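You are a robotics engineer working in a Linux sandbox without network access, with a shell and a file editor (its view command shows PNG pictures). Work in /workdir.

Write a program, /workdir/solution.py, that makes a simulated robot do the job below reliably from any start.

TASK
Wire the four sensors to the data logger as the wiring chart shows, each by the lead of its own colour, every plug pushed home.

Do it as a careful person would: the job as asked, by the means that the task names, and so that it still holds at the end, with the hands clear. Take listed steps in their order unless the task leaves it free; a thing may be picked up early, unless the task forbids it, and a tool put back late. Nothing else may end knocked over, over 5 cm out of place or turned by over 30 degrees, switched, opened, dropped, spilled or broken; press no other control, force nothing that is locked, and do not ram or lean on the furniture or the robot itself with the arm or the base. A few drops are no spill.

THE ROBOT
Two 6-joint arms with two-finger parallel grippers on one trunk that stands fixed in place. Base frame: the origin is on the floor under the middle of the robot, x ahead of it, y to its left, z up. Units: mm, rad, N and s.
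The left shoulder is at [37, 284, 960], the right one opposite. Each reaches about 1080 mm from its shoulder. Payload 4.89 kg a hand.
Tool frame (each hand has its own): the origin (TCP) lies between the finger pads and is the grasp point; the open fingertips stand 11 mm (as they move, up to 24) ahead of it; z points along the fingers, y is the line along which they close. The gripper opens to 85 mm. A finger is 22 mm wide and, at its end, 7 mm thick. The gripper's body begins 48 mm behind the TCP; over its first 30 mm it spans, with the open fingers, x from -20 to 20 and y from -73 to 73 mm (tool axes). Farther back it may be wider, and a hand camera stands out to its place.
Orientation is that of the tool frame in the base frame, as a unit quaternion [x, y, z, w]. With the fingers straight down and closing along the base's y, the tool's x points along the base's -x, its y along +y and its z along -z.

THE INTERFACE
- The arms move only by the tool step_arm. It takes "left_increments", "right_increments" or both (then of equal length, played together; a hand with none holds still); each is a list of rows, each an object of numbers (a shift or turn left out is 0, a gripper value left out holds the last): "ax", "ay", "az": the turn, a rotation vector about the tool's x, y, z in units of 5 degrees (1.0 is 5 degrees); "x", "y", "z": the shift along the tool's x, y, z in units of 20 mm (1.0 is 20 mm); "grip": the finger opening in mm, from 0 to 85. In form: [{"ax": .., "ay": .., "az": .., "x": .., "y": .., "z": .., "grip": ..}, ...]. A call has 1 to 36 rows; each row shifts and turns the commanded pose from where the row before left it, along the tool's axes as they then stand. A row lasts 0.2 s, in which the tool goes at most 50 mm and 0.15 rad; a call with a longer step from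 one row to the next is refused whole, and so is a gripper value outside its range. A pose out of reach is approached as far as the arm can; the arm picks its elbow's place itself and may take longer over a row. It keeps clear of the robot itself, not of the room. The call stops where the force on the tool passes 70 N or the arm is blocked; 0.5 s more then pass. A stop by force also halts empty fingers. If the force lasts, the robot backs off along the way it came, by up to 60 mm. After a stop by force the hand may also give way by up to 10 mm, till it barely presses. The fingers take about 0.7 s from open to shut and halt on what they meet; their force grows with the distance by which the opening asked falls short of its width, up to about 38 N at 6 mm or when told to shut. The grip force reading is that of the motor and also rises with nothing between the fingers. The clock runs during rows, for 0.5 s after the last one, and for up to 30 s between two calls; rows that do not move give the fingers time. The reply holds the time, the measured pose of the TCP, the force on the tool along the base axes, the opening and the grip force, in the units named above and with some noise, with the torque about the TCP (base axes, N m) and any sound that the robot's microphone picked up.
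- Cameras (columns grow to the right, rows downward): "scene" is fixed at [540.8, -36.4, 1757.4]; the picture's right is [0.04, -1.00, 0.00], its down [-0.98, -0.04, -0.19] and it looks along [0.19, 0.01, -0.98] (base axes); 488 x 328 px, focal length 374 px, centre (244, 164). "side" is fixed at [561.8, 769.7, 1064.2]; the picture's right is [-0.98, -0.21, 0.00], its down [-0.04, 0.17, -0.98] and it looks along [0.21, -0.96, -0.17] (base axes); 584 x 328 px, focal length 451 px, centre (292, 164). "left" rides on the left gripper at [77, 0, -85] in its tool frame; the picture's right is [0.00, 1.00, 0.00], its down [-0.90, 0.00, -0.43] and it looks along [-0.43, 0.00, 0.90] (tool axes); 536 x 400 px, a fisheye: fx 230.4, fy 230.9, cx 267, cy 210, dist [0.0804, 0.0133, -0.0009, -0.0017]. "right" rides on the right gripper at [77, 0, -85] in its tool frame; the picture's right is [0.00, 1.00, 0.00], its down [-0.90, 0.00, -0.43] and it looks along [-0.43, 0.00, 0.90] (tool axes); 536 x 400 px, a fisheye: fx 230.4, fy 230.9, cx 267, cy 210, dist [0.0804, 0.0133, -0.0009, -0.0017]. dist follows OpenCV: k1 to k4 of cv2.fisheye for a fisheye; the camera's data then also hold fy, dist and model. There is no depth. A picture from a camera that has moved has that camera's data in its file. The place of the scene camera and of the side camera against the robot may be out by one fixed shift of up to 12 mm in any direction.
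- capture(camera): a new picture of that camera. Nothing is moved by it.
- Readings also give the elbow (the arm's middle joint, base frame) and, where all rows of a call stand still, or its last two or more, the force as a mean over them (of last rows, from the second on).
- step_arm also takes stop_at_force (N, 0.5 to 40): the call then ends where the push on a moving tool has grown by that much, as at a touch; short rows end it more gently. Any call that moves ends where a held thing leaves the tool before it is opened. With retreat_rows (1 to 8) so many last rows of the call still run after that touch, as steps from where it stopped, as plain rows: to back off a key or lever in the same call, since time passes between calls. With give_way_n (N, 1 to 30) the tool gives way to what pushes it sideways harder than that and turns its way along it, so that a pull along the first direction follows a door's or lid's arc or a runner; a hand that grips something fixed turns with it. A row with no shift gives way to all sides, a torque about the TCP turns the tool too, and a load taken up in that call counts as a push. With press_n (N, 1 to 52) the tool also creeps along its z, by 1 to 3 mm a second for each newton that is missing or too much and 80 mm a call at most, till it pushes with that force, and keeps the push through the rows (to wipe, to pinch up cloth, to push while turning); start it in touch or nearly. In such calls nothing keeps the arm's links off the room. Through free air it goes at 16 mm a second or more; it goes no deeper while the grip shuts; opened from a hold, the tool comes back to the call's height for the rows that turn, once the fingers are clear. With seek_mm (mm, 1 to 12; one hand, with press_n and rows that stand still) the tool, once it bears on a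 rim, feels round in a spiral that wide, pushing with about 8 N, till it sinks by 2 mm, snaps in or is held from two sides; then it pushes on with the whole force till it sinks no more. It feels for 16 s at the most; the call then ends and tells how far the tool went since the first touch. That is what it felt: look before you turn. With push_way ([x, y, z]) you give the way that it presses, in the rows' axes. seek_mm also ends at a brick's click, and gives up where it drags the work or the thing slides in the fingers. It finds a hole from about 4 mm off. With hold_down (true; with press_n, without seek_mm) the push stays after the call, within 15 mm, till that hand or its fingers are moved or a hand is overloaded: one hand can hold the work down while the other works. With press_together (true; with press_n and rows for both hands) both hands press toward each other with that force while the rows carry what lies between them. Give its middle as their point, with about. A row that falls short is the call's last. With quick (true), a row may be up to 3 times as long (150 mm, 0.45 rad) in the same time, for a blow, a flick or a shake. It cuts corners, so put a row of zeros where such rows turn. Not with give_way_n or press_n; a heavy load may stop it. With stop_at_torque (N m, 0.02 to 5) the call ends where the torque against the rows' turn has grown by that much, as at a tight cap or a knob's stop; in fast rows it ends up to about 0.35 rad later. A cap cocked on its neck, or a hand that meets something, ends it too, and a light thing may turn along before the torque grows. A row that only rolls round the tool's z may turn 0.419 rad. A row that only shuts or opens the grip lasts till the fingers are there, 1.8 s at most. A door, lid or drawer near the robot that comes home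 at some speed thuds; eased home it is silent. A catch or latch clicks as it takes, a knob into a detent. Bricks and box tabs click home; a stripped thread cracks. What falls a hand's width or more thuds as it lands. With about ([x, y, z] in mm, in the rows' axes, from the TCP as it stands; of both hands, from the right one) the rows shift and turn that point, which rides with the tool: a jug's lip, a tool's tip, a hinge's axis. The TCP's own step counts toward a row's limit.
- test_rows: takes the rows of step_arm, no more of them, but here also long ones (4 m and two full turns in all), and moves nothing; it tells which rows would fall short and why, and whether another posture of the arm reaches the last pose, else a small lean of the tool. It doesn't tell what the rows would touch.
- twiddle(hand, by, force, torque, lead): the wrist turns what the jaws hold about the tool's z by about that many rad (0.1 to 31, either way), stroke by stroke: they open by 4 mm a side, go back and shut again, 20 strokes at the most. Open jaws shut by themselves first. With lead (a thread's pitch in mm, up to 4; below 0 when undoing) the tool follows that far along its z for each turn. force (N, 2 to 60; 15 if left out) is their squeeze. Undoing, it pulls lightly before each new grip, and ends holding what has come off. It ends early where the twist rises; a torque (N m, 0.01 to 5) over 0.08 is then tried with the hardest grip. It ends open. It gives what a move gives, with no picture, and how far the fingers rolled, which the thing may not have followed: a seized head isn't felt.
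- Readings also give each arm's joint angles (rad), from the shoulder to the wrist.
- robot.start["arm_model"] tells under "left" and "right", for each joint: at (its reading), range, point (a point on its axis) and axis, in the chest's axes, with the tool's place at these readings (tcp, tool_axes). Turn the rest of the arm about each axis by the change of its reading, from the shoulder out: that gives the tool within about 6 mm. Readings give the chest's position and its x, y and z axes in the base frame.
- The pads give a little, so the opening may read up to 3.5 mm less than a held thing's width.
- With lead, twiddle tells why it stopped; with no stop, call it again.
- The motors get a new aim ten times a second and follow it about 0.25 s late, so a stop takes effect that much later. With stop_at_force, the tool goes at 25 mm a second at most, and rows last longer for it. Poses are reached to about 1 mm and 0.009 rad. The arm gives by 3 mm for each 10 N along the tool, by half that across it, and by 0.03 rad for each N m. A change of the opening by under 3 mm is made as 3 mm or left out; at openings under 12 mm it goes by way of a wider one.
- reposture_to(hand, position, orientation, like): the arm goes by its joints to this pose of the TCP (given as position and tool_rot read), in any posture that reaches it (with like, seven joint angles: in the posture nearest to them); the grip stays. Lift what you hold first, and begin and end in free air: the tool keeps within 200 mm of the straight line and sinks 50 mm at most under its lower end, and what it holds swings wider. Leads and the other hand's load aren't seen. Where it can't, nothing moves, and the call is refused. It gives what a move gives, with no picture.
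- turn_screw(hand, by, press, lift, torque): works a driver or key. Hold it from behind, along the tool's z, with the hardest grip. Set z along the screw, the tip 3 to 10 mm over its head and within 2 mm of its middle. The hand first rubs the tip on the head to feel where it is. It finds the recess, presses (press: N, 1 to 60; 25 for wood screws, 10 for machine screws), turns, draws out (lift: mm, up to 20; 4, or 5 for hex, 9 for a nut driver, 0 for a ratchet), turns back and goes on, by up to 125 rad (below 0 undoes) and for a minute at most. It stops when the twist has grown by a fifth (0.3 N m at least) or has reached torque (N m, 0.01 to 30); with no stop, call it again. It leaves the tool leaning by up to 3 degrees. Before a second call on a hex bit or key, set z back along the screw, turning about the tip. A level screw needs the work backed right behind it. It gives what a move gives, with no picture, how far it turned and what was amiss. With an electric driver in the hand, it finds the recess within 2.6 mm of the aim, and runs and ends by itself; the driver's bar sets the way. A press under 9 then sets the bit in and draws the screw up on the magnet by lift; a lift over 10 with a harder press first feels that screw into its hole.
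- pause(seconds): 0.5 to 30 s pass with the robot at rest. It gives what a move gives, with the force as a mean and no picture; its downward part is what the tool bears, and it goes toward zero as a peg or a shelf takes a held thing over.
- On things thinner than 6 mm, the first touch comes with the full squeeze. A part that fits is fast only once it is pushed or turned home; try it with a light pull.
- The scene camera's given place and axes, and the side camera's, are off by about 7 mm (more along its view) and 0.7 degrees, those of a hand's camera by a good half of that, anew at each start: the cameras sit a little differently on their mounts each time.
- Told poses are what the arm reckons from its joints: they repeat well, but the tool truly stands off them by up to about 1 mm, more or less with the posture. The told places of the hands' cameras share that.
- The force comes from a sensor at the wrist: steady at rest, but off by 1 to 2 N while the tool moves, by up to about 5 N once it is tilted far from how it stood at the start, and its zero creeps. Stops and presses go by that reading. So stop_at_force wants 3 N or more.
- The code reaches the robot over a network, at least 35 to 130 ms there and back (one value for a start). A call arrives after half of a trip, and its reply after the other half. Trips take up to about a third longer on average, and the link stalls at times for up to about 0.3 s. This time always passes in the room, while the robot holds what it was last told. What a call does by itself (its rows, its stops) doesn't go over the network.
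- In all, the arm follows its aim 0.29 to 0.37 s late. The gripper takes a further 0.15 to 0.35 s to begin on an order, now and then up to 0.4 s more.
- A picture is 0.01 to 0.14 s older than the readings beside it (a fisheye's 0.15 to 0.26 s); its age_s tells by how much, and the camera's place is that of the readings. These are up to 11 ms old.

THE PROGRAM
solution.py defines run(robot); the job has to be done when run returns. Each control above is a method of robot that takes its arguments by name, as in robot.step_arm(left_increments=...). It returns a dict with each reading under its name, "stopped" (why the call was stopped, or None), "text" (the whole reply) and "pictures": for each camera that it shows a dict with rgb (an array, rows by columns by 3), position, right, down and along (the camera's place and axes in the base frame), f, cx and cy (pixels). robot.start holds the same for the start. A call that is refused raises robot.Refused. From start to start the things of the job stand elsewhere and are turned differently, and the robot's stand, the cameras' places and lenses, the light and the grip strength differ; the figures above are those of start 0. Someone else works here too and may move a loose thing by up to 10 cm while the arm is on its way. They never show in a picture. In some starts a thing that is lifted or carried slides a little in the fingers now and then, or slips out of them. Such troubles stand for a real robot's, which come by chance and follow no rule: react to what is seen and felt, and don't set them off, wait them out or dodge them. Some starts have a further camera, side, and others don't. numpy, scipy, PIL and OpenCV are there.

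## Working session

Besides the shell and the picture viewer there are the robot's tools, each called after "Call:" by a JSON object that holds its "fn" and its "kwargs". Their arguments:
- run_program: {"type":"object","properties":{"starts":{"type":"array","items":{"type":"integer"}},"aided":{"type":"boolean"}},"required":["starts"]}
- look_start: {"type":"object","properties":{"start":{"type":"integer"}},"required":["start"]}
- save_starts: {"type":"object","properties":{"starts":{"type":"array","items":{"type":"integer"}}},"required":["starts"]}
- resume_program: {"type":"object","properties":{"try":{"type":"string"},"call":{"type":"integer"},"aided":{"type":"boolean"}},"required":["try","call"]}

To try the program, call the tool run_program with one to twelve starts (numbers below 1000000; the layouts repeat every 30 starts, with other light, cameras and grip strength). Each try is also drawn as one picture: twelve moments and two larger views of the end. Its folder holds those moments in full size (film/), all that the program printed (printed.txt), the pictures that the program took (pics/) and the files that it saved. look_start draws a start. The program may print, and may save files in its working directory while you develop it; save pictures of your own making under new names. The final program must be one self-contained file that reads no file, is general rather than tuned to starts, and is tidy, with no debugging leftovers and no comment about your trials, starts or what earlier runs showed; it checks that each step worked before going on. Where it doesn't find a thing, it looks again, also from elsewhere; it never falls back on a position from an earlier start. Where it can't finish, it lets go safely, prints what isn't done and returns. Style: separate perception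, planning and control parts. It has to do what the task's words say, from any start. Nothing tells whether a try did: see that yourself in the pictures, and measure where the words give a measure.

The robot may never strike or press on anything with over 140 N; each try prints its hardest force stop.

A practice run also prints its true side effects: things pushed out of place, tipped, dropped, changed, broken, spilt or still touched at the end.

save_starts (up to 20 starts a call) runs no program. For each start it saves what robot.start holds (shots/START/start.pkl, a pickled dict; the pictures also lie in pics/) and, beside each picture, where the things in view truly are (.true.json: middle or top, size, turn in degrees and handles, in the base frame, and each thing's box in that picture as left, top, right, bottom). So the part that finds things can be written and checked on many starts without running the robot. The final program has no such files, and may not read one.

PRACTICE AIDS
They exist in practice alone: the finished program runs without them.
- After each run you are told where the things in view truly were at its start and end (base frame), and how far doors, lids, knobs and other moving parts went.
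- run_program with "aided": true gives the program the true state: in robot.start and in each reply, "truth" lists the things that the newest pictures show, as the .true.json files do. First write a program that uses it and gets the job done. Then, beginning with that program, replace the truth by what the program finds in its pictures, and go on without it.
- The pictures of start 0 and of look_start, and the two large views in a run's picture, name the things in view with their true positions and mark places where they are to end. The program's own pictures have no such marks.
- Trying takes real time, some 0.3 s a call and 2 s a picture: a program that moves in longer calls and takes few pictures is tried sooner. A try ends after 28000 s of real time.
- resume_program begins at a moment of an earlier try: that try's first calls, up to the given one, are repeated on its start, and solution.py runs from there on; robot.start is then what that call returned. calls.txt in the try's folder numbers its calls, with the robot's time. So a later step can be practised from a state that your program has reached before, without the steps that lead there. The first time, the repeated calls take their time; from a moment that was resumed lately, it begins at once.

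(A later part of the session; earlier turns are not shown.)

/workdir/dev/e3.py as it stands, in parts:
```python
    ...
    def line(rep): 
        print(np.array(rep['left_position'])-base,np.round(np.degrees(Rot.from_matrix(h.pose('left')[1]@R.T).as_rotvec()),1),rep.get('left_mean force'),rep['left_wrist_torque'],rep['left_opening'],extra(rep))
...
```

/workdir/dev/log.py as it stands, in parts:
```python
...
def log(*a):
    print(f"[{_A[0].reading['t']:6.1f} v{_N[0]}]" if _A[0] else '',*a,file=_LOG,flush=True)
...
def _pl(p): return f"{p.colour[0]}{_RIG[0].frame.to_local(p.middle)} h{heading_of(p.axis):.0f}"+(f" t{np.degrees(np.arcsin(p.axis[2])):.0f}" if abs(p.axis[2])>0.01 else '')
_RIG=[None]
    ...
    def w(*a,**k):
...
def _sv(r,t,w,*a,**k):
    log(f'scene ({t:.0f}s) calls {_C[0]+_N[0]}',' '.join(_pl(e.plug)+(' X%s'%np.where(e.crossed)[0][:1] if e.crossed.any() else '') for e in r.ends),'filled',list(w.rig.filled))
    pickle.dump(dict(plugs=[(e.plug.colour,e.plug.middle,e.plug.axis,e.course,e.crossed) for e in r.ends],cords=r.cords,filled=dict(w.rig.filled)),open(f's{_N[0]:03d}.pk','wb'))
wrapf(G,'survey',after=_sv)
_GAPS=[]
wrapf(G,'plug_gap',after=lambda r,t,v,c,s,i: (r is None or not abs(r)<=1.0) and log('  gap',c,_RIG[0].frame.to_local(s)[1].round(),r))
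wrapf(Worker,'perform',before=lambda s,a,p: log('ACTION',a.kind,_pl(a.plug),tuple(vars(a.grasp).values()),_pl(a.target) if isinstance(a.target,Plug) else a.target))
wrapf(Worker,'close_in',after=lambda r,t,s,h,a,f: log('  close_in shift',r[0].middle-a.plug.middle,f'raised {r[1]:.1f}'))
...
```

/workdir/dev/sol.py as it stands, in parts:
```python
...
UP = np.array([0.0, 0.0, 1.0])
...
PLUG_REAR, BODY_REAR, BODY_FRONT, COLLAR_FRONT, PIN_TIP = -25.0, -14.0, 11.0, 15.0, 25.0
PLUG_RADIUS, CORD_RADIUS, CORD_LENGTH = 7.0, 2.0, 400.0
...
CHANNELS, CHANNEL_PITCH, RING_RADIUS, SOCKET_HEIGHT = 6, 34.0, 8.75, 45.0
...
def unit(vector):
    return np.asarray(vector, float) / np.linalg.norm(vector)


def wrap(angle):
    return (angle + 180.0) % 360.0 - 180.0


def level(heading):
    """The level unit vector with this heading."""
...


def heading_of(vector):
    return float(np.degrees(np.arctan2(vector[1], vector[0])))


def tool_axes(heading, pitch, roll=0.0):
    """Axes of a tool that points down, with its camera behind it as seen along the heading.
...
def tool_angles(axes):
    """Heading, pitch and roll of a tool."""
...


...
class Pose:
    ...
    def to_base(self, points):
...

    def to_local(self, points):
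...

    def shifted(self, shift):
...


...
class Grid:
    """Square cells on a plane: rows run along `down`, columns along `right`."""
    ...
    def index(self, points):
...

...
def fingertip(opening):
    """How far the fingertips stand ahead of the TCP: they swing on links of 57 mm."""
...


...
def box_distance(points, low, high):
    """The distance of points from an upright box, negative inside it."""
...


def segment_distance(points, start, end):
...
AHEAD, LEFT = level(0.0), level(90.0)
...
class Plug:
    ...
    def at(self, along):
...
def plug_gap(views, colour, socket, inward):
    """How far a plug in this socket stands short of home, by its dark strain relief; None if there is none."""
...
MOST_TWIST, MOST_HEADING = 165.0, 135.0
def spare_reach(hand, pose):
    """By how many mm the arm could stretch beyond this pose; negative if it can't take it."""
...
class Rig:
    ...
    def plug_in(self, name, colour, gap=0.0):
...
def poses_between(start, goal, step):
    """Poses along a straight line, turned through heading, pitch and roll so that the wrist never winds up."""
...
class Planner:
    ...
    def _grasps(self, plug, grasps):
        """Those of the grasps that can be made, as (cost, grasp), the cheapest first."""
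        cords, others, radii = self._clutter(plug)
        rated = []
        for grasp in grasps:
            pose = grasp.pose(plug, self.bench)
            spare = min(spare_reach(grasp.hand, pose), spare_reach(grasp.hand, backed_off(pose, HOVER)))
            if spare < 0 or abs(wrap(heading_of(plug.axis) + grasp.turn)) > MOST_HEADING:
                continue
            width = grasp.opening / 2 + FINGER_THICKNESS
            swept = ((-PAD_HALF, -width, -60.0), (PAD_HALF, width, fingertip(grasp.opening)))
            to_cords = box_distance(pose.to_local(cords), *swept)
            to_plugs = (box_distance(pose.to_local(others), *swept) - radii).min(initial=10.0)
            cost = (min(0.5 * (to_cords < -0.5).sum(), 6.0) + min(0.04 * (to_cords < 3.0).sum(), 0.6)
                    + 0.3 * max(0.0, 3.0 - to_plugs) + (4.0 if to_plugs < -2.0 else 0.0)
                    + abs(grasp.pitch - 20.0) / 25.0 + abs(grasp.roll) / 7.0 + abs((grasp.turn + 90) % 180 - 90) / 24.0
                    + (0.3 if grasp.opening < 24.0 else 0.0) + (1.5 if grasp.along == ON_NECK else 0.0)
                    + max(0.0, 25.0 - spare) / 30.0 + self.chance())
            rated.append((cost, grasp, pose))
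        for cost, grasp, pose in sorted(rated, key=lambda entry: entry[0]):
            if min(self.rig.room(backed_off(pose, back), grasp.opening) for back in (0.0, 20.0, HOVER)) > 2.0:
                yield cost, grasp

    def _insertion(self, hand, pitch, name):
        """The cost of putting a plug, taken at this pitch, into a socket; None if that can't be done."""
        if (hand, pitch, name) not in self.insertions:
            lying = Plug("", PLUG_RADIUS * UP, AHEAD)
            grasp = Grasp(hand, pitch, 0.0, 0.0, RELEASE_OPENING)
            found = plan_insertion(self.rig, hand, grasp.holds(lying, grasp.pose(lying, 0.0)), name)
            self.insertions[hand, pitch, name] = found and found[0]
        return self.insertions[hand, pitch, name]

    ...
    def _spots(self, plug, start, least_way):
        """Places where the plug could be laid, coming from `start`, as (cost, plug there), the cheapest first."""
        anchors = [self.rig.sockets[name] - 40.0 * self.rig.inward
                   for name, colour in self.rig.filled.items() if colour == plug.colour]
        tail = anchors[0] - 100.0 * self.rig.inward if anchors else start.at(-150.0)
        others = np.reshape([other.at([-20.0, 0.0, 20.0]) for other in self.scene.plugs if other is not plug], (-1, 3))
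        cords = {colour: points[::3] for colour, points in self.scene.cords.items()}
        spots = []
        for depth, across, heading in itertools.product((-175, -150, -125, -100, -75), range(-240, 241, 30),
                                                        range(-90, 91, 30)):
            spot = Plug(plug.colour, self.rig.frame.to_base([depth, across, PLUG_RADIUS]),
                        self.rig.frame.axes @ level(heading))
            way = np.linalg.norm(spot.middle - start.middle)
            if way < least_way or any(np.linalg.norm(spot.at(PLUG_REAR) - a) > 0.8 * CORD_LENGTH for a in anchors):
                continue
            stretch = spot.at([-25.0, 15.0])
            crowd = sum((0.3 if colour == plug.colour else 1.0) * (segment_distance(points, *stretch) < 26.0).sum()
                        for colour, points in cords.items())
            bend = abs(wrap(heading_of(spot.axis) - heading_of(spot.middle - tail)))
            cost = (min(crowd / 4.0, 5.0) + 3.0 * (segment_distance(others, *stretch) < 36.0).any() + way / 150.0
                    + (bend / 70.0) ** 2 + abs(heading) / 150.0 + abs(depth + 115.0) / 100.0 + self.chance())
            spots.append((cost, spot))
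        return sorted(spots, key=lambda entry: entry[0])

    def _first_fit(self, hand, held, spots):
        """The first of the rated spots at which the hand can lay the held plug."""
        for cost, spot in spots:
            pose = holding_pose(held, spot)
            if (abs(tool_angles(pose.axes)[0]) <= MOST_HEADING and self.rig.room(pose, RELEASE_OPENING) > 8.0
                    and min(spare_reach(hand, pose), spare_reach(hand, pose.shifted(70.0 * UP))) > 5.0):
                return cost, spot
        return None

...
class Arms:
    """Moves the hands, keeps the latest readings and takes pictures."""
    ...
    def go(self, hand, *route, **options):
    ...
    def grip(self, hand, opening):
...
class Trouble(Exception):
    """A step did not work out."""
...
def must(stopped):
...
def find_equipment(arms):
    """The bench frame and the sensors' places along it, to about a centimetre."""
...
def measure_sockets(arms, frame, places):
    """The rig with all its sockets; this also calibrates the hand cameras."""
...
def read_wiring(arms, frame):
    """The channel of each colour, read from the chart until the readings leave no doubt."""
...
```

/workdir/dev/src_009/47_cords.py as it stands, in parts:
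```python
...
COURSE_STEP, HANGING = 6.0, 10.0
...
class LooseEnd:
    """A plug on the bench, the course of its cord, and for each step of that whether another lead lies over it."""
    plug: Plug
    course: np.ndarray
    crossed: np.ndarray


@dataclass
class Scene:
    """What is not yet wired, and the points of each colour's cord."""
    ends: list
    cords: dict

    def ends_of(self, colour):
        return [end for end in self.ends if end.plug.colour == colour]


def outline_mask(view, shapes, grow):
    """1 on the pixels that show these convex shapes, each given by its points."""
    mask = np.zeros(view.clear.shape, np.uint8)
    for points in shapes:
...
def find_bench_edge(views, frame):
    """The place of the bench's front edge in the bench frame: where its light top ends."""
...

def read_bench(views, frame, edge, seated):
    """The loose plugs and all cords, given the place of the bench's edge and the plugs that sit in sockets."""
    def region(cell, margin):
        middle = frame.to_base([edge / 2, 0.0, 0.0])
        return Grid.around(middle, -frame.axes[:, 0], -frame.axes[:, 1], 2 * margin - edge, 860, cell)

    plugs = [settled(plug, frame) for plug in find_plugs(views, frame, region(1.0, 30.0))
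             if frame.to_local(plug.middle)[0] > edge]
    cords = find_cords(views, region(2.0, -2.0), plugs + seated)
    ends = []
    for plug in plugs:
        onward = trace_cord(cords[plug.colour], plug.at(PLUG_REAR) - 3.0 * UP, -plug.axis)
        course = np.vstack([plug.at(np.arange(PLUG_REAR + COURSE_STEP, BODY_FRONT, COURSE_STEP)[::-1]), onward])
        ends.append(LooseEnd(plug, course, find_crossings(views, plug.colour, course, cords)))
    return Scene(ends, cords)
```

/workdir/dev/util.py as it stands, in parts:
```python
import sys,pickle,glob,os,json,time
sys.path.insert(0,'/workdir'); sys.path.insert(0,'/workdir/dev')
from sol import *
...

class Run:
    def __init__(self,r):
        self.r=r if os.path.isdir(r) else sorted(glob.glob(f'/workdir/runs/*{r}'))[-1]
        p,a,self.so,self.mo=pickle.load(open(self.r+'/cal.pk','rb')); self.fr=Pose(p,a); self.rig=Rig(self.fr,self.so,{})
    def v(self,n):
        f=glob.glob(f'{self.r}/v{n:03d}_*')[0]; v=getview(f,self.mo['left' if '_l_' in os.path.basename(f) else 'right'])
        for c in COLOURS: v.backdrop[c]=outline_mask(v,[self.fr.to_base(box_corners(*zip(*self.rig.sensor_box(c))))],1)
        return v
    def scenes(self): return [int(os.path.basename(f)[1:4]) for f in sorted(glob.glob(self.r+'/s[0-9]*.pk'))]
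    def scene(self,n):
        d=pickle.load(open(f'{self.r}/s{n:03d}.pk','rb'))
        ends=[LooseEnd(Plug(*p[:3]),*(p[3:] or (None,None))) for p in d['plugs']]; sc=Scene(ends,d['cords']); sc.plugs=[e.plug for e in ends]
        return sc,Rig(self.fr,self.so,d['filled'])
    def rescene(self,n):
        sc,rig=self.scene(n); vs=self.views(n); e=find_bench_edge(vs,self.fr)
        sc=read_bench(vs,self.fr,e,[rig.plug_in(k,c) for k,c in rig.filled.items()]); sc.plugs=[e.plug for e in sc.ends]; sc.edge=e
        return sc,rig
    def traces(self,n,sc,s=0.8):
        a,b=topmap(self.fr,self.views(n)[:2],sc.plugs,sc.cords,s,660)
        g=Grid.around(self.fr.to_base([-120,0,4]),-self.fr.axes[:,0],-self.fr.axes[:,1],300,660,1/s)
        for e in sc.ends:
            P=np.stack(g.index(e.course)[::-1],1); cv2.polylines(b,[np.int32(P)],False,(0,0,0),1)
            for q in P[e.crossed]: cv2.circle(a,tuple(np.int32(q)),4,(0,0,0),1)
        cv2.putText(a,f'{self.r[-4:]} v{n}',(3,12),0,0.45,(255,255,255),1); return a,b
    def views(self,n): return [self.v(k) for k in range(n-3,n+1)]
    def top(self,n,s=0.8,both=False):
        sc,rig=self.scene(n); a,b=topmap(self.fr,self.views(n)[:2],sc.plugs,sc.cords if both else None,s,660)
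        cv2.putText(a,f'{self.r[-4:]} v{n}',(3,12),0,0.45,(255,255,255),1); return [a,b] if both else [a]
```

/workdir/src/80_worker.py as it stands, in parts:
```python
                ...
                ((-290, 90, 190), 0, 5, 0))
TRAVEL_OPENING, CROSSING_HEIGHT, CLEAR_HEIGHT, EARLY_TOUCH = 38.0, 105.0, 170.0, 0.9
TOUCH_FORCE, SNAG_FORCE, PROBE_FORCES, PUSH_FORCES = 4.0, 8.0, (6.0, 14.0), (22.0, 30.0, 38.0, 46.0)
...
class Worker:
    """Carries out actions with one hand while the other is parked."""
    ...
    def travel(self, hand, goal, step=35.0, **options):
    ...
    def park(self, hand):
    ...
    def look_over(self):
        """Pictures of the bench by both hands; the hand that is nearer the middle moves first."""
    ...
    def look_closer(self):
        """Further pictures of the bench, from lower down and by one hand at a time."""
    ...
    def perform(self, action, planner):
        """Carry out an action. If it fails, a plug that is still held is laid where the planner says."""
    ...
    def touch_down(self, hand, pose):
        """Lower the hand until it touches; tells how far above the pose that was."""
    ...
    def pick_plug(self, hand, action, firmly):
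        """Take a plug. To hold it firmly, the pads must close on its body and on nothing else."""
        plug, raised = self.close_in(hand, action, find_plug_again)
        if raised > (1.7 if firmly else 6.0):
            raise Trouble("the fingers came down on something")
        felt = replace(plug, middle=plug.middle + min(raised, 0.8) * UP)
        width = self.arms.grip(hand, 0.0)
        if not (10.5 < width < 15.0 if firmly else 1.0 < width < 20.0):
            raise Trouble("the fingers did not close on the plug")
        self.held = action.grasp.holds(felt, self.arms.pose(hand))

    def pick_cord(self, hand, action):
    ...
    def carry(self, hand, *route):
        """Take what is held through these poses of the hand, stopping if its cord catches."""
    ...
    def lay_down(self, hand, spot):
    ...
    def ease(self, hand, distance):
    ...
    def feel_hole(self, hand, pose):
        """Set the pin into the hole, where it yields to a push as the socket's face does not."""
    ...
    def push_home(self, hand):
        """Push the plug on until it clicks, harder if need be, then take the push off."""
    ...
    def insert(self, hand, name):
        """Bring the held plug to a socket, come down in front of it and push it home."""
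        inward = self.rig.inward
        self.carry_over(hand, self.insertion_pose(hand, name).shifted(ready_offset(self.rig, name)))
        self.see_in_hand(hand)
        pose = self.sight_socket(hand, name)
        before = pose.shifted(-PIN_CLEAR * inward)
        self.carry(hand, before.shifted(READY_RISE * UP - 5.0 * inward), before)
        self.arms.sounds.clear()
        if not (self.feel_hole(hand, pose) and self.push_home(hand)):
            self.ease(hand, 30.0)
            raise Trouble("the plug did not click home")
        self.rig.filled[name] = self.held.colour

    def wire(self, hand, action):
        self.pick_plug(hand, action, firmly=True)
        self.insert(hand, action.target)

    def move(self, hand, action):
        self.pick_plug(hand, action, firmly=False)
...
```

View /workdir/v/a.png

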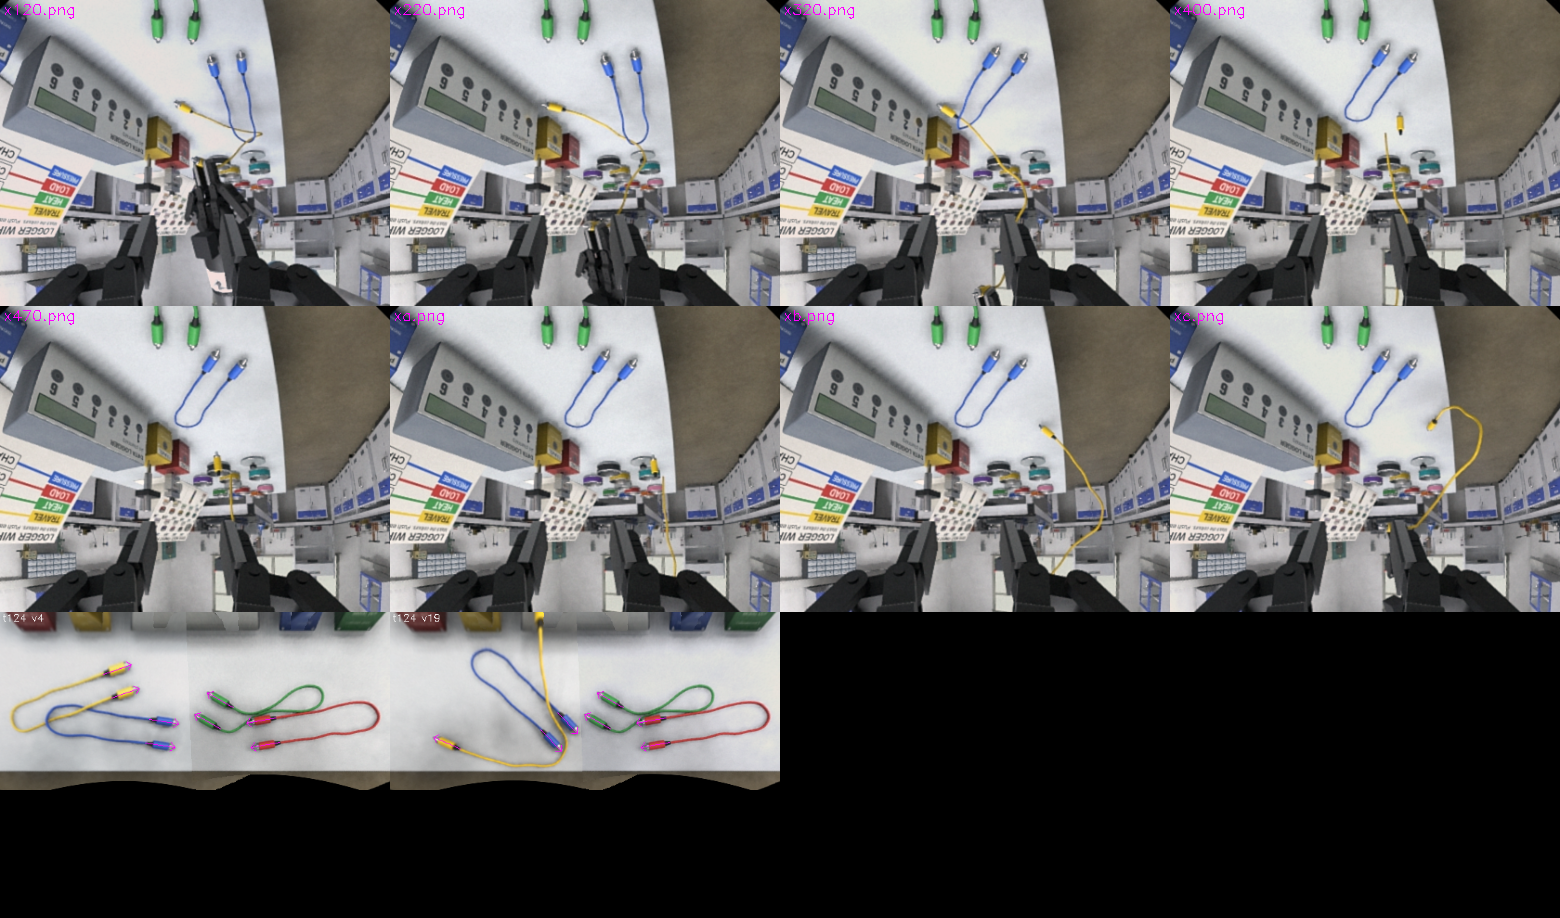

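```bash
cd /workdir; cat > src/60_actions.py <<'EOF'


# =============================================================================
# Planning: grasps and the poses that follow from them
# =============================================================================

PAD_HALF, FINGER_THICKNESS, ON_BODY = 11.0, 7.0, -3.0
HOVER, RELEASE_OPENING, READY_GAP, READY_RISE, PIN_CLEAR = 45.0, 22.0, 75.0, 17.0, 16.0

# A lead that is held up by one plug: the height at which it swings free, and how far behind the other plug hangs.
FREE_HEIGHT, LANDED_HEIGHT, TRAIL = 460.0, 320.0, 78.0


@dataclass(frozen=True)
class Grasp:
    """How a hand takes a lying plug: `turn` is its heading against the plug's, `along` the place of its pads."""
    hand: str
    pitch: float
    roll: float = 0.0
    turn: float = 0.0
    opening: float = RELEASE_OPENING
    along: float = ON_BODY

    def pose(self, plug, bench):
        """The open hand round the plug, with its lowest corner on the bench."""
        heading, roll = heading_of(plug.axis) + self.turn, np.radians(self.roll)
        axes, centre = tool_axes(heading, self.pitch, self.roll), plug.at(self.along)
        depth = (centre[2] - bench - (self.opening / 2 + FINGER_THICKNESS) * abs(np.sin(roll))) / np.cos(roll)
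        edge = (centre - PAD_HALF * np.cos(np.radians(self.pitch)) * level(heading)
                + depth * (np.sin(roll) * level(heading + 90.0) - np.cos(roll) * UP))
        return Pose(edge - axes @ [PAD_HALF, 0.0, fingertip(self.opening)], axes)

    def holds(self, plug, pose):
        """The plug in the tool frame once the pads, shut at this pose, have turned it straight."""
        centre, axis = pose.to_local(plug.at(self.along)) * (1, 0, 1), unit(plug.axis @ pose.axes * (1, 0, 1))
        return Plug(plug.colour, centre - self.along * axis, axis)

    def usual_hold(self):
        lying = Plug("", PLUG_RADIUS * UP, AHEAD)
        return self.holds(lying, self.pose(lying, 0.0))


@dataclass(frozen=True)
class Action:
    """One use of a hand; the target is a socket's name or the place to lay what is taken.

    wire: push a plug into a socket. With `aloft`, first lift its whole lead off the bench and carry the plug there.
    reseat: push home a plug that stands in its socket.
    move, clear: lay a plug elsewhere, to get at it or to keep it from being covered.
    pull, haul: take a piece of cord, given as a plug, and drag or lift it.
    """
    kind: str
    plug: Plug
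    grasp: Grasp
    target: object
    aloft: Plug = None


def holding_pose(held, goal, roll=0.0):
    """The pose of a hand that holds a plug so as to bring it to the goal, rolled about the plug."""
    pitch = np.degrees(np.arctan2(held.axis[2], -held.axis[0]))
    heading = heading_of(goal.axis)
    if abs(pitch) > 90.0:
        pitch, heading = wrap(pitch + 180.0), heading + 180.0
    axes = tool_axes(heading, pitch, roll)
    return Pose(goal.middle - axes @ held.middle, axes)


def backed_off(pose, distance):
    return pose.shifted(-distance * pose.axes[:, 2])


def ready_offset(rig, name):
    """From a socket to where the held plug is looked at: never in front of a sensor of its own colour."""
    aside = -48.0 * np.sign(rig.frame.to_local(rig.sockets[name])[1]) if name in COLOURS else 0.0
    return rig.frame.axes @ (-READY_GAP, aside, READY_RISE)


def plan_insertion(rig, hand, held, name):
    """The cost of pushing a held plug into a socket and the pose at its end, or None."""
    best = None
    for roll in (0.0, 8.0, -8.0, 16.0, -16.0, 24.0, -24.0, 32.0, -32.0):
        cost = abs(roll) / 12.0
        if best is not None and cost >= best[0]:
            break
        pose = holding_pose(held, rig.plug_in(name, held.colour), roll)
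        spare = min(spare_reach(hand, pose.shifted(5.0 * rig.inward)), spare_reach(hand, backed_off(pose, HOVER)))
        room = min(rig.room(backed_off(pose, back), RELEASE_OPENING, but=name) for back in (0, 15)) if spare > 0 else 0
        cost += max(0.0, 30.0 - spare) / 20.0 + max(0.0, 6.0 - room) / 3.0
        if room > 2.0 and (best is None or cost < best[0]):
            best = (cost, pose)
    return best


def plan_lift(hand, start, goal):
    """Waypoints that draw a lead up as straight as the arm can, take it across and set its lower plug down."""
    upright = start.shifted((goal.position[2] - start.position[2]) * UP)
    top = next((pose for pose in [upright] + poses_between(upright, goal, 25.0) if spare_reach(hand, pose) > 10.0), goal)
    return [backed_off(start, HOVER), top, goal, goal.shifted((LANDED_HEIGHT - FREE_HEIGHT) * UP)]
EOF
cat > src/65_planner.py <<'EOF'


# =============================================================================
# Planning: what to do next
# =============================================================================

PITCHES = (10.0, 15.0, 20.0, 25.0, 30.0)
TURNS_AND_OPENINGS = ((0.0, 20.0), (0.0, 27.0), (12.0, 25.0), (-12.0, 25.0), (24.0, 31.0), (-24.0, 31.0))
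CLEAN, MOST_CLEARING = 3.0, 2


def cheapest(options):
    """Of options that are (cost, thing) or None, the cheapest; None if there is none."""
    return min(filter(None, options), key=lambda option: option[0], default=None)


def hanging_outline(rig, names):
    """The part of the bench, in its frame, over which a lead between two sockets comes to hang."""
    first, second = (rig.frame.to_local(rig.sockets[name])[1] for name in names)
    sag = np.sqrt(max((CORD_LENGTH / 2 - 30.0) ** 2 - ((first - second) / 2) ** 2 - SOCKET_HEIGHT ** 2, 0.0))
    return np.float32([(0, first), (-55, first), (-55 - sag, (first + second) / 2), (-55, second), (0, second)])


def curl(end):
    """1 if the lead bends round to the left of this plug, -1 if to its right."""
    steps = np.diff(end.course[::3], axis=0)
    return 1.0 if np.cross(steps[:-1], steps[1:])[:, 2].sum() < 0 else -1.0


def trailed(end, step, shift):
    """Where a plug comes to lie if it follows its cord while that is pulled at one step of its course."""
    path = np.vstack([end.course[:step + 1], end.course[step] + shift])
    lengths = np.append(0.0, np.cumsum(np.linalg.norm(np.diff(path, axis=0), axis=1)))
    front, rear = (np.array([np.interp(np.linalg.norm(shift) + back, lengths, path[:, k]) for k in range(3)])
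                   for back in (0.0, 40.0))
    axis = level(heading_of(front - rear))
    return Plug(end.plug.colour, np.append(front[:2], end.plug.middle[2]) - 5.0 * axis, axis)


class Planner:
    """Chooses the next action from one look at the bench and from what was tried since the last plug went home.

    `tried` lists those actions, each with whether it worked. The more went wrong, the more chance has a say.
    """

    def __init__(self, rig, scene, wiring, tried, random):
        self.rig, self.scene, self.tried, self.random = rig, scene, tried, random
        self.frame, self.bench = rig.frame, rig.frame.position[2]
        self.leads = {colour: (wiring[colour], colour) for colour in COLOURS}
        self.open = {colour: [name for name in names if name not in rig.filled] for colour, names in self.leads.items()}
        self.outlines = {colour: hanging_outline(rig, names) for colour, names in self.leads.items()}
        self.traces = {colour: np.unique(np.round(points[:, :2] / 4.0), axis=0) * 4.0
                       for colour, points in scene.cords.items()}
        self.insertions = {}

    def next_action(self):
        """Finish a lead that is half wired, else begin the one that is least in the way of the others."""
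        if option := cheapest(self._reseat(name, plug) for name, plug in self.scene.unseated.items()):
            return option[1]
        options = []
        for colour in sorted((colour for colour in COLOURS if self.open[colour]), key=self._delay):
            if options and cheapest(options)[0] < self._delay(colour):
                break
            if option := self._advance(colour):
                options.append((option[0] + self._delay(colour), option[1]))
        if not options:
            return None
        action = cheapest(options)[1]
        clearing = action.kind == "wire" and self._clear_way(action.plug.colour)
        return clearing[1] if clearing else action

    def refuges(self, action, held, carried):
        """Where to lay what is in the hand after an action has failed: a free spot near by, or where it lay."""
        if action.kind not in ("wire", "move", "clear", "reseat"):
            return []
        found = self._first_fit(action.grasp.hand, held, self._spots(action.plug, carried, 0.0))
        return ([found[1]] if found else []) + ([] if action.kind == "reseat" else [action.plug])

    # ---- what has been tried

    def _chance(self):
        return 0.15 * min(len(self.tried), 8) * self.random.random()

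    def _count(self, colour, *kinds):
        return sum(action.plug.colour == colour and action.kind in kinds for action, _ in self.tried)

    def _setbacks(self, kind, plug):
        """The actions of this kind that have failed on a plug or piece of cord at this place."""
        return [action for action, worked in self.tried if not worked and action.kind == kind
                and action.plug.colour == plug.colour and np.linalg.norm(action.plug.middle - plug.middle) < 15.0]

    # ---- places

    def _under(self, plug, colour):
        """Whether a plug lies where the lead of this colour is to hang."""
        return any(cv2.pointPolygonTest(self.outlines[colour], (float(depth), float(across)), True) > -20.0
                   for depth, across, _ in self.frame.to_local(plug.at([-15.0, 10.0])))

    def _buried_by(self, colour):
        """The other leads that would have no free plug left once this one is wired."""
        return [other for other in COLOURS if other != colour and (ends := self.scene.ends_of(other))
                and all(self._under(end.plug, colour) or end.cover() > 0.7 for end in ends)
                and any(self._under(end.plug, colour) for end in ends)]

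    def _delay(self, colour):
        """The cost of turning to this lead now."""
        covered = sum(self._under(end.plug, colour) for end in self.scene.ends if end.plug.colour != colour)
        return (6.0 * (len(self.open[colour]) - 1) + 2.5 * len(self._buried_by(colour)) + 0.7 * covered
                + 0.5 * self._count(colour, "wire", "move", "pull", "haul"))

    def _spot(self, colour, depth, across, heading):
        return Plug(colour, self.frame.to_base([depth, across, PLUG_RADIUS]), self.frame.axes @ level(heading))

    def _crowd(self, spot, moving, own=0.3):
        """How much cords and plugs would be in the way at a spot; `moving` are the plugs that will have left."""
        stretch = spot.at([-25.0, 15.0])[:, :2]
        cords = sum((own if colour == spot.colour else 1.0) * (segment_distance(points, *stretch) < 26.0).sum()
                    for colour, points in self.traces.items())
        plugs = np.reshape([end.plug.at([-20.0, 0.0, 20.0]) for end in self.scene.ends
                            if not any(end.plug is plug for plug in moving)], (-1, 3))
        return min(cords / 5.0, 4.0) + 3.0 * (segment_distance(plugs[:, :2], *stretch) < 34.0).any()

    def _remoteness(self, spot):
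        """How badly a spot lies for wiring: by the faces, by the edge, or turned out of a hand's reach."""
        depth, across, _ = self.frame.to_local(spot.middle)
        reached = abs(heading_of(spot.axis)) < MOST_HEADING - 15.0 and any(
            self._insertion(hand, pitch, name) is not None
            and spare_reach(hand, backed_off(Grasp(hand, pitch).pose(spot, self.bench), HOVER)) > 25.0
            for hand in HANDS for pitch in (20.0, 10.0) for name in self.open[spot.colour])
        return ((0.0 if reached else 3.0) + max(0.0, depth + 100.0) / 25.0 + max(0.0, abs(across) - 290.0) / 40.0
                + max(0.0, self.scene.edge + 70.0 - depth) / 25.0)

    def _spots(self, plug, start, least_way):
        """Places where the plug could be laid, coming from `start`, as (cost, plug there), the cheapest first."""
        anchors = [self.rig.plug_in(name, colour) for name, colour in self.rig.filled.items() if colour == plug.colour]
        tail = anchors[0].at(-130.0) if anchors else start.at(-150.0)
        spots = []
        for place in itertools.product((-200, -175, -150, -125, -100), range(-270, 271, 30), range(-90, 91, 30)):
            spot = self._spot(plug.colour, *place)
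            way = np.linalg.norm(spot.middle - start.middle)
            if way < least_way or any(np.linalg.norm(spot.middle - a.middle) > 0.8 * CORD_LENGTH for a in anchors):
                continue
            bend = abs(wrap(heading_of(spot.axis) - heading_of(spot.middle - tail)))
            trailing = self.frame.to_local(spot.at(-100.0 if anchors else -220.0))[0]
            spots.append((self._crowd(spot, [plug]) + self._remoteness(spot) + way / 150.0 + (bend / 70.0) ** 2
                          + max(0.0, self.scene.edge + 15.0 - trailing) / 25.0 + self._chance(), spot))
        return sorted(spots, key=lambda entry: entry[0])

    def _first_fit(self, hand, held, spots):
        """The first of the rated spots at which the hand can lay the held plug."""
        for cost, spot in spots:
            pose = holding_pose(held, spot)
            if (abs(tool_angles(pose.axes)[0]) <= MOST_HEADING
                    and min(spare_reach(hand, pose), spare_reach(hand, pose.shifted(70.0 * UP))) > 5.0
                    and self.rig.room(pose, RELEASE_OPENING) > 8.0):
                return cost, spot
        return None

    def _landing(self, end, name, grasp):
        """The cost of setting down the other plug of a lifted lead, and where the held plug is for that."""
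        colour, side, held = end.plug.colour, curl(end), grasp.usual_hold()
        socket, other = (self.frame.to_local(self.rig.sockets[n])[1]
                         for n in sorted(self.leads[colour], key=lambda n: n != name))
        moving, spots = [own.plug for own in self.scene.ends_of(colour)], []
        for depth, aside in itertools.product((-185, -170, -155, -140, -125, -110), range(120, 281, 20)):
            spot = self._spot(colour, depth, socket + side * aside, side * (aside / 3.0 + 15.0))
            around = [replace(spot, middle=spot.middle + 12.0 * level(way)) for way in (0.0, 120.0, 240.0)]
            spots.append((np.mean([self._crowd(near, moving, own=0.0) for near in around]) + self._remoteness(spot)
                          + abs(aside - 180.0) / 150.0 + (0.0 if side * (other - socket) > 0 else 1.0), spot))
        for cost, spot in sorted(spots, key=lambda entry: entry[0]):
            for heading in (-35.0, -60.0, -10.0):
                axis = self.frame.axes @ level(side * heading)
                aloft = Plug(colour, spot.middle + TRAIL * axis + FREE_HEIGHT * UP, axis)
                if spare_reach(grasp.hand, holding_pose(held, aloft)) > 15.0:
                    return 0.7 * cost, aloft
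        return None

    # ---- grasps

    def _grasps(self, kind, plug, grasps):
        """Those of the grasps that can be made, as (cost, grasp), the cheapest first."""
        along = np.arange(PLUG_REAR + 2, PIN_TIP, 3.0)
        others = [end.plug.at(along) for end in self.scene.ends if end.plug is not plug]
        radii = np.tile(np.where((along > BODY_REAR + 4) & (along < COLLAR_FRONT - 4), PLUG_RADIUS, 3.5), len(others))
        others = np.reshape(others, (-1, 3))
        cords = np.vstack([points[segment_distance(points, *plug.at([-65.0, 25.0])) > 8.0]
                           if colour == plug.colour else points for colour, points in self.scene.cords.items()])
        cords = cords[np.linalg.norm(cords - plug.middle, axis=1) < 90.0]
        failed = [action.grasp for action in self._setbacks(kind, plug)]
        rated = []
        for grasp in grasps:
            pose = grasp.pose(plug, self.bench)
            spare = min(spare_reach(grasp.hand, pose), spare_reach(grasp.hand, backed_off(pose, HOVER)))
            if spare < 0 or abs(wrap(heading_of(plug.axis) + grasp.turn)) > MOST_HEADING:
                continue
            width = grasp.opening / 2 + FINGER_THICKNESS
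            swept = ((-PAD_HALF, -width, -60.0), (PAD_HALF, width, fingertip(grasp.opening)))
            to_cords = box_distance(pose.to_local(cords), *swept)
            to_plugs = (box_distance(pose.to_local(others), *swept) - radii).min(initial=10.0)
            cost = (min(0.5 * (to_cords < -0.5).sum(), 6.0) + min(0.04 * (to_cords < 3.0).sum(), 0.6)
                    + 0.3 * max(0.0, 3.0 - to_plugs) + (4.0 if to_plugs < -2.0 else 0.0)
                    + abs(grasp.pitch - 20.0) / 25.0 + (0.6 if grasp.pitch > 25.0 else 0.0) + abs(grasp.roll) / 7.0
                    + abs((grasp.turn + 90) % 180 - 90) / 24.0 + (0.3 if grasp.opening < 24.0 else 0.0)
                    + max(0.0, 25.0 - spare) / 30.0 + 1.3 * len(failed) + failed.count(grasp) + self._chance())
            rated.append((cost, grasp, pose))
        for cost, grasp, pose in sorted(rated, key=lambda entry: entry[0]):
            if min(self.rig.room(backed_off(pose, back), grasp.opening) for back in (0.0, 20.0, HOVER)) > 2.0:
                yield cost, grasp

    def _cord_grasps(self, kind, piece):
        """For each hand, its best grasp on a piece of cord."""
        for hand in HANDS:
            grasps = [Grasp(hand, 10.0, 0.0, turn, opening, 0.0) for turn in (0.0, 180.0) for opening in (17.0, 24.0)]
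            yield from itertools.islice(self._grasps(kind, piece, grasps), 1)

    def _insertion(self, hand, pitch, name):
        """The cost of putting a plug, taken at this pitch, into a socket; None if that can't be done."""
        if (hand, pitch, name) not in self.insertions:
            found = plan_insertion(self.rig, hand, Grasp(hand, pitch).usual_hold(), name)
            failures = sum(action.kind in ("wire", "reseat") and (action.grasp.hand, action.target) == (hand, name)
                           for action, _ in self.tried)
            self.insertions[hand, pitch, name] = found and found[0] + 0.5 * failures
        return self.insertions[hand, pitch, name]

    # ---- actions, each as (cost, action) or None

    def _advance(self, colour):
        """Wire a plug of this lead if that can be done cleanly, else make that possible."""
        ends = self.scene.ends_of(colour)[:len(self.open[colour])]
        if option := cheapest(self._wire(end, name, hand) for end in ends for name in self.open[colour] for hand in HANDS):
            return option
        options = [option for end in ends for option in (self._move("move", end), self._pull(end))]
        if not any(options):
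            options = [self._haul(colour)]
        option = cheapest(options)
        return option and (CLEAN + option[0] / 2, option[1])

    def _wire(self, end, name, hand):
        plug, first = end.plug, len(self.open[end.plug.colour]) == 2
        cover = (1.5 if first else 5.0) * end.cover()
        limit = CLEAN + 0.7 * self._count(plug.colour, "move", "pull", "haul") - cover
        grasps = [Grasp(hand, pitch, roll, turn, opening) for pitch in PITCHES
                  if self._insertion(hand, pitch, name) is not None
                  for roll in (0.0, 6.0, -6.0) for turn, opening in TURNS_AND_OPENINGS]
        clean = itertools.takewhile(lambda option: option[0] < limit, self._grasps("wire", plug, grasps))
        best = cheapest((cost + cover + self._insertion(hand, grasp.pitch, name), grasp)
                        for cost, grasp in itertools.islice(clean, 12))
        landing = best and (self._landing(end, name, best[1]) if first else (0.0, None))
        return landing and (best[0] + landing[0], Action("wire", plug, best[1], name, landing[1]))

    def _reseat(self, name, plug):
        return cheapest((cost, Action("reseat", plug, Grasp(hand, pitch), name)) for hand in HANDS
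                        for pitch in (20.0, 10.0) if (cost := self._insertion(hand, pitch, name)) is not None)

    def _clear_way(self, colour):
        """Move a plug of a lead that this one would bury."""
        if sum(action.kind == "clear" for action, _ in self.tried) >= MOST_CLEARING:
            return None
        option = cheapest(self._move("clear", end, colour) for other in self._buried_by(colour)
                          for end in self.scene.ends_of(other))
        return option if option and option[0] < 2 * CLEAN else None

    def _move(self, kind, end, making_way_for=None):
        plug = end.plug
        spots = self._spots(plug, plug, 40.0)
        if making_way_for:
            coming = [colour for colour in COLOURS if colour != plug.colour and self.open[colour]]
            spots = sorted(((cost + sum(self._under(spot, colour) for colour in coming), spot) for cost, spot in spots
                            if not self._under(spot, making_way_for)), key=lambda entry: entry[0])
        grasps = [Grasp(hand, pitch, roll, way + turn, opening)
                  for hand in HANDS for pitch in (10.0, 20.0, 30.0) for roll in (0.0, 9.0, -9.0)
                  for way in (0.0, 180.0) for turn, opening in TURNS_AND_OPENINGS]
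        best, families = None, set()
        for cost, grasp in self._grasps(kind, plug, grasps):
            family = (grasp.hand, grasp.pitch, abs(grasp.turn) > 90.0)
            if not spots or best is not None and cost + spots[0][0] >= best[0]:
                break
            if family in families:
                continue
            families.add(family)
            found = self._first_fit(grasp.hand, grasp.holds(plug, grasp.pose(plug, self.bench)), spots)
            best = cheapest([best, found and (cost + found[0], Action(kind, plug, grasp, found[1]))])
        return best and (best[0] + 4.0 * end.cover(), best[1])

    def _piece(self, colour, point, direction):
        return Plug(colour, np.append(point[:2], self.bench + CORD_RADIUS), level(heading_of(direction)))

    def _pull(self, end):
        """Draw a plug out by its cord, from under other cords or away from the faces."""
        plug, course, options = end.plug, end.course, []
        hanging = np.vstack([points[points[:, 2] > self.bench + 12.0, :2] for points in self.scene.cords.values()])
        for step in range(8, min(len(course) - 2, 44), 3):
            if course[step, 2] > self.bench + 8.0:
                continue
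            piece = self._piece(plug.colour, course[step], course[step - 2] - course[step + 2])
            for cost, grasp in self._cord_grasps("pull", piece):
                pose = grasp.pose(piece, self.bench)
                for turn, distance in itertools.product((0, 35, -35, 70, -70), (60.0, 100.0, 140.0)):
                    shift = -distance * level(heading_of(piece.axis) + turn)
                    goal = replace(piece, middle=piece.middle + shift)
                    if (not self.scene.edge + 20.0 < self.frame.to_local(goal.middle)[0] < -70.0
                            or spare_reach(grasp.hand, pose.shifted(shift + HOVER * UP)) < 5.0):
                        continue
                    outcomes = (replace(plug, middle=plug.middle + shift), trailed(end, step, shift))
                    in_the_way = (segment_distance(hanging, piece.middle[:2], goal.middle[:2]) < 22.0).sum()
                    options.append((cost + np.mean([self._crowd(spot, [plug]) + self._remoteness(spot) for spot in outcomes])
                                    + min(in_the_way / 10.0, 3.0) + 3.0 * end.cover(step) + step / 40.0
                                    + distance / 200.0 + abs(turn) / 150.0, Action("pull", piece, grasp, goal)))
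        return cheapest(options)

    def _haul(self, colour):
        """Lift the part of a cord that lies farthest from its wired plug or nearest the edge toward the middle."""
        points, options = self.scene.cords[colour], []
        points = points[points[:, 2] < self.bench + 4.0]
        anchors = [self.rig.sockets[name] for name in self.leads[colour] if name in self.rig.filled]
        for point in points[::12]:
            near = points[np.linalg.norm(points - point, axis=1) < 11.0]
            depth, across, _ = self.frame.to_local(near.mean(axis=0))
            if len(near) < 10 or depth < self.scene.edge + 18.0:
                continue
            piece = self._piece(colour, near.mean(axis=0), np.linalg.svd(near - near.mean(axis=0))[2][0])
            merit = min(depth - self.scene.edge, 80.0) / 40.0 - sum(np.linalg.norm(point - a) for a in anchors) / 100.0
            places = [self.frame.to_base([goal, across + aside, CORD_RADIUS])
                      for goal in (-90.0, -130.0, -170.0) for aside in (0.0, 50.0, -50.0, 100.0, -100.0)]
            spots = [replace(piece, middle=place) for place in places if np.linalg.norm(place - point) > 80.0
                     and all(np.linalg.norm(place - a) < np.linalg.norm(point - a) + 20.0 for a in anchors)]
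            spots = sorted(((self._crowd(spot, []) + self._chance(), spot) for spot in spots), key=lambda e: e[0])
            for cost, grasp in self._cord_grasps("haul", piece):
                found = self._first_fit(grasp.hand, grasp.holds(piece, grasp.pose(piece, self.bench)), spots)
                options.append(found and (cost + merit + found[0], Action("haul", piece, grasp, found[1])))
        return cheapest(options)
EOF
cat >> src/80_worker.py <<'EOF'

    clear = move

    def pull(self, hand, action):
        self.pick_cord(hand, action)
        start = self.arms.pose(hand)
        goal = start.shifted(action.target.middle - action.plug.middle)
        self.carry(hand, start.shifted(DRAG_HEIGHT * UP), goal.shifted(DRAG_HEIGHT * UP))
        self.touch_down(hand, goal)

    def haul(self, hand, action):
        self.pick_cord(hand, action)
        self.lay_down(hand, action.target)

    def reseat(self, hand, action):
        held = replace(action.grasp.usual_hold(), colour=action.plug.colour)
        pose = plan_insertion(self.rig, hand, held, action.target)[1]
        pose = pose.shifted(action.plug.middle - self.rig.plug_in(action.target, held.colour).middle)
        self.travel(hand, backed_off(pose, HOVER), grip=RELEASE_OPENING)
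        must(self.arms.go(hand, pose, step=5.0, stop_at_force=SNAG_FORCE))
        if not 10.5 < self.arms.grip(hand, 0.0) < 15.0:
            raise Trouble("the fingers did not close on the plug")
        self.held = held
        self.arms.sounds.clear()
        self.seat(hand, action.target, self.push_home(hand))
EOF
cat > src/90_job.py <<'EOF'


# =============================================================================
# The job
# =============================================================================

MOST_ACTIONS, MOST_BLANK_LOOKS, LOOSE_GAP = 50, 4, 5.0


def account(rig, wiring, views):
    """The scene in these views, and for each socket of the wiring how far a plug in it stands short of home."""
    sockets = {name: colour for colour in COLOURS for name in (wiring[colour], colour)}
    gaps = {name: plug_gap(views, colour, rig.sockets[name], rig.inward) for name, colour in sockets.items()}
    standing = {name: rig.plug_in(name, sockets[name], np.nan_to_num(gap)) for name, gap in gaps.items()
                if gap is not None and (name in rig.filled or np.isfinite(gap))}
    scene = read_bench(views, rig.frame, list(standing.values()))
    gone = [name for name in rig.filled if name not in standing or gaps[name] > LOOSE_GAP]
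    unseated = {name: plug for name, plug in standing.items() if name in gone or name not in rig.filled}
    return replace(scene, unseated=unseated), gone


def survey(worker, wiring):
    """Look over the bench, more closely if a plug is not where it should be; update which sockets are filled."""
    rig = worker.rig
    views = worker.look_over()
    scene, gone = account(rig, wiring, views)
    counts = [len(scene.ends_of(colour)) + list(rig.filled.values()).count(colour) for colour in COLOURS]
    if gone or scene.unseated or set(counts) != {2}:
        scene, gone = account(rig, wiring, views + worker.look_closer())
    for name in gone:
        del rig.filled[name]
    return scene


def wire_all(worker, wiring):
    """Look and act in turn until all plugs are seen to be home or nothing more can be done."""
    rig, random = worker.rig, np.random.default_rng(0)
    tried, blank_looks = [], 0
    for _ in range(MOST_ACTIONS):
        action, filled = None, len(rig.filled)
        try:
            scene = survey(worker, wiring)
            if len(rig.filled) == 2 * len(COLOURS):
                return
            filled = len(rig.filled)
            planner = Planner(rig, scene, wiring, tried, random)
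            action = planner.next_action()
            if action is None:
                raise Trouble("no way was found to take the remaining plugs")
            worker.perform(action, planner)
            tried.append((action, True))
        except Trouble:
            if action is not None:
                tried.append((action, False))
            elif (blank_looks := blank_looks + 1) > MOST_BLANK_LOOKS:
                raise
        if len(rig.filled) > filled:
            tried, blank_looks = [], 0
    survey(worker, wiring)


def run(robot):
    arms = Arms(robot)
    try:
        frame, places = find_equipment(arms)
        rig = measure_sockets(arms, frame, places)
        wiring = read_wiring(arms, rig.frame)
    except Trouble as trouble:
        print(f"Nothing is wired: {trouble}.")
        return
    worker = Worker(arms, rig)
    try:
        wire_all(worker, wiring)
    except Trouble as trouble:
        print(f"Stopped: {trouble}.")
    for hand in HANDS:
        with suppress(Trouble):
            worker.park(hand)
    undone = [f"the {colour} lead is not in " + ("its sensor" if name == colour else f"channel {name}")
              for colour in COLOURS for name in (wiring[colour], colour) if name not in rig.filled]
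    print("Not done: " + "; ".join(undone) + "." if undone else "All four sensors are wired.")
EOF
python3 - <<'EOF'
def sub(f,a,b):
    s=open(f).read(); assert a in s,(f,a); open(f,'w').write(s.replace(a,b))
f='src/47_cords.py'
sub(f,'''    crossed: np.ndarray


@dataclass
class Scene:
    """What is not yet wired, and the points of each colour's cord."""
    ends: list
    cords: dict
''','''    crossed: np.ndarray

    def cover(self, step=0):
        """1 if another lead lies over this step of the course, falling to 0 if the next does so 150 mm on."""
        steps = np.flatnonzero(self.crossed[step:])
        return max(0.0, 1.0 - steps[0] * COURSE_STEP / 150.0) if len(steps) else 0.0


@dataclass(frozen=True)
class Scene:
    """The loose ends, the points of each colour's cord, the bench's edge and the plugs that are not quite home."""
    ends: list
    cords: dict
    edge: float
    unseated: dict = None
''')
sub(f,'''def read_bench(views, frame, edge, seated):
    """The loose plugs and all cords, given the place of the bench's edge and the plugs that sit in sockets."""
''','''def read_bench(views, frame, seated):
    """The loose plugs and all cords, given the plugs that sit in sockets."""
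    edge = find_bench_edge(views, frame)

''')
sub(f,'return Scene(ends, cords)','return Scene(ends, cords, edge)')
f='src/80_worker.py'
sub(f,'''        if not (self.feel_hole(hand, pose) and self.push_home(hand)):
            self.ease(hand, 30.0)
            raise Trouble("the plug did not click home")
        self.rig.filled[name] = self.held.colour
''','''        self.seat(hand, name, self.feel_hole(hand, pose) and self.push_home(hand))

    def seat(self, hand, name, clicked):
        """Note that the held plug is home; if it has not clicked, draw it back out."""
        if not clicked:
            self.ease(hand, 30.0)
            raise Trouble("the plug did not click home")
        self.rig.filled[name] = self.held.colour
''')
sub(f,'''        self.pick_plug(hand, action, firmly=True)
''','''        self.pick_plug(hand, action, firmly=True)
        if action.aloft is not None:
            self.carry(hand, *plan_lift(hand, self.arms.pose(hand), holding_pose(self.held, action.aloft)))
''')
sub(f,'TRAVEL_OPENING, CROSSING_HEIGHT, CLEAR_HEIGHT, EARLY_TOUCH = 38.0, 105.0, 170.0, 0.9','TRAVEL_OPENING, DRAG_HEIGHT, CROSSING_HEIGHT, CLEAR_HEIGHT, EARLY_TOUCH = 38.0, 16.0, 105.0, 170.0, 0.9')
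f='dev/log.py'
sub(f,"filled=dict(w.rig.filled))","filled=dict(w.rig.filled),edge=r.edge)")
sub(f,"else a.target))","else a.target,'aloft '+_pl(a.aloft) if a.aloft else ''))\nwrapf(Planner,'next_action',after=lambda r,t,*a: t>8 and log(f'  planned {t:.0f}s'))")
sub(f,"lambda r,t,v,c,s,i: (r is None or not abs(r)<=1.0) and","lambda r,t,v,c,s,i: (r is None or not abs(r)<=2.0 if any(_RIG[0].sockets[n] is s for n in _RIG[0].filled) else r is not None) and")
sub(f,"list(w.rig.filled))\n","list(w.rig.filled),list(r.unseated or '') or '')\n")
f='dev/util.py'
sub(f,"sc=Scene(ends,d['cords']); sc.plugs=[e.plug for e in ends]","sc=Scene(ends,d['cords'],d.get('edge',-240.),{})")
sub(f,"e=find_bench_edge(vs,self.fr)\n        sc=read_bench(vs,self.fr,e,[rig.plug_in(k,c) for k,c in rig.filled.items()]); sc.plugs=[e.plug for e in sc.ends]; sc.edge=e","\n        sc=replace(read_bench(vs,self.fr,[rig.plug_in(k,c) for k,c in rig.filled.items()]),unseated={})")
sub(f,"class Run:","Scene.plugs=property(lambda s:[e.plug for e in s.ends])\nWIRING=dict(red=4,yellow=1,green=3,blue=6)\nclass Run:")
sub(f,"    def views(self,n): return [self.v(k) for k in range(n-3,n+1)]","    def views(self,n): return [self.v(k) for k in range(n-(11 if glob.glob(f'{self.r}/v{n:03d}_*closer*') else 3),n+1)]")
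EOF
python3 build.py dev/log.py
cat > dev/pl.py <<'EOF'
import sys; sys.path.insert(0,'/workdir/dev')
from util import *
np.set_printoptions(precision=0)
ims=[]
for a in sys.argv[1:]:
    r,n=a.split(':'); n=int(n); R=Run(r); sc,rig=R.rescene(n); t=time.time()
    P=Planner(rig,sc,WIRING,[],np.random.default_rng(0)); ac=P.next_action(); L=rig.frame.to_local
    f=lambda p: f'{p.colour[0]}{L(p.middle)} h{heading_of(p.axis):.0f}' if isinstance(p,Plug) else p
    print(a,'%.1fs'%(time.time()-t),{c[0]:round(P._delay(c),1) for c in COLOURS if P.open[c]},ac and (ac.kind,f(ac.plug),tuple(vars(ac.grasp).values()),f(ac.target),f(ac.aloft)))
    im,_=R.traces(n,sc); g=Grid.around(R.fr.to_base([-120,0,4]),-R.fr.axes[:,0],-R.fr.axes[:,1],300,660,1/0.8); px=lambda p:tuple(np.int32(g.index(p)[::-1]))
    if ac:
        cv2.circle(im,px(ac.plug.middle),12,(0,0,0),1)
        cv2.line(im,px(ac.plug.middle),px(ac.target.middle if isinstance(ac.target,Plug) else rig.sockets[ac.target]),(0,0,0),1)
        if isinstance(ac.target,Plug): cv2.arrowedLine(im,px(ac.target.at(-25)),px(ac.target.at(25)),(0,0,0),2)
        if ac.aloft: cv2.drawMarker(im,px(ac.aloft.at(-TRAIL)),(0,0,0),0,16,2)
        cv2.putText(im,ac.kind,(90,12),0,0.45,(255,255,255),1)
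    ims.append(im)
while len(ims)%3: ims.append(ims[0]*0)
cv2.imwrite('/workdir/v/a.png',np.vstack([np.hstack(ims[i:i+3]) for i in range(0,len(ims),3)]))
EOF
python3 dev/pl.py 009_start12{0,1,2,3,4,5}:20 009_start122:73 009_start122:44 009_start124:82 009_start123:78 009_start125:62 009_start120:121
```

```text
Traceback (most recent call last):
  File "/workdir/dev/pl.py", line 6, in <module>
    r,n=a.split(':'); n=int(n); R=Run(r); sc,rig=R.rescene(n); t=time.time()
                                                 ~~~~~~~~~^^^
  File "/workdir/dev/util.py", line 78, in rescene
    sc,rig=self.scene(n); vs=self.views(n);
           ~~~~~~~~~~^^^
  File "/workdir/dev/util.py", line 74, in scene
    d=pickle.load(open(f'{self.r}/s{n:03d}.pk','rb'))
                  ~~~~^^^^^^^^^^^^^^^^^^^^^^^^^^^^^^
FileNotFoundError: [Errno 2] No such file or directory: '/workdir/runs/009_start120/s020.pk'
```

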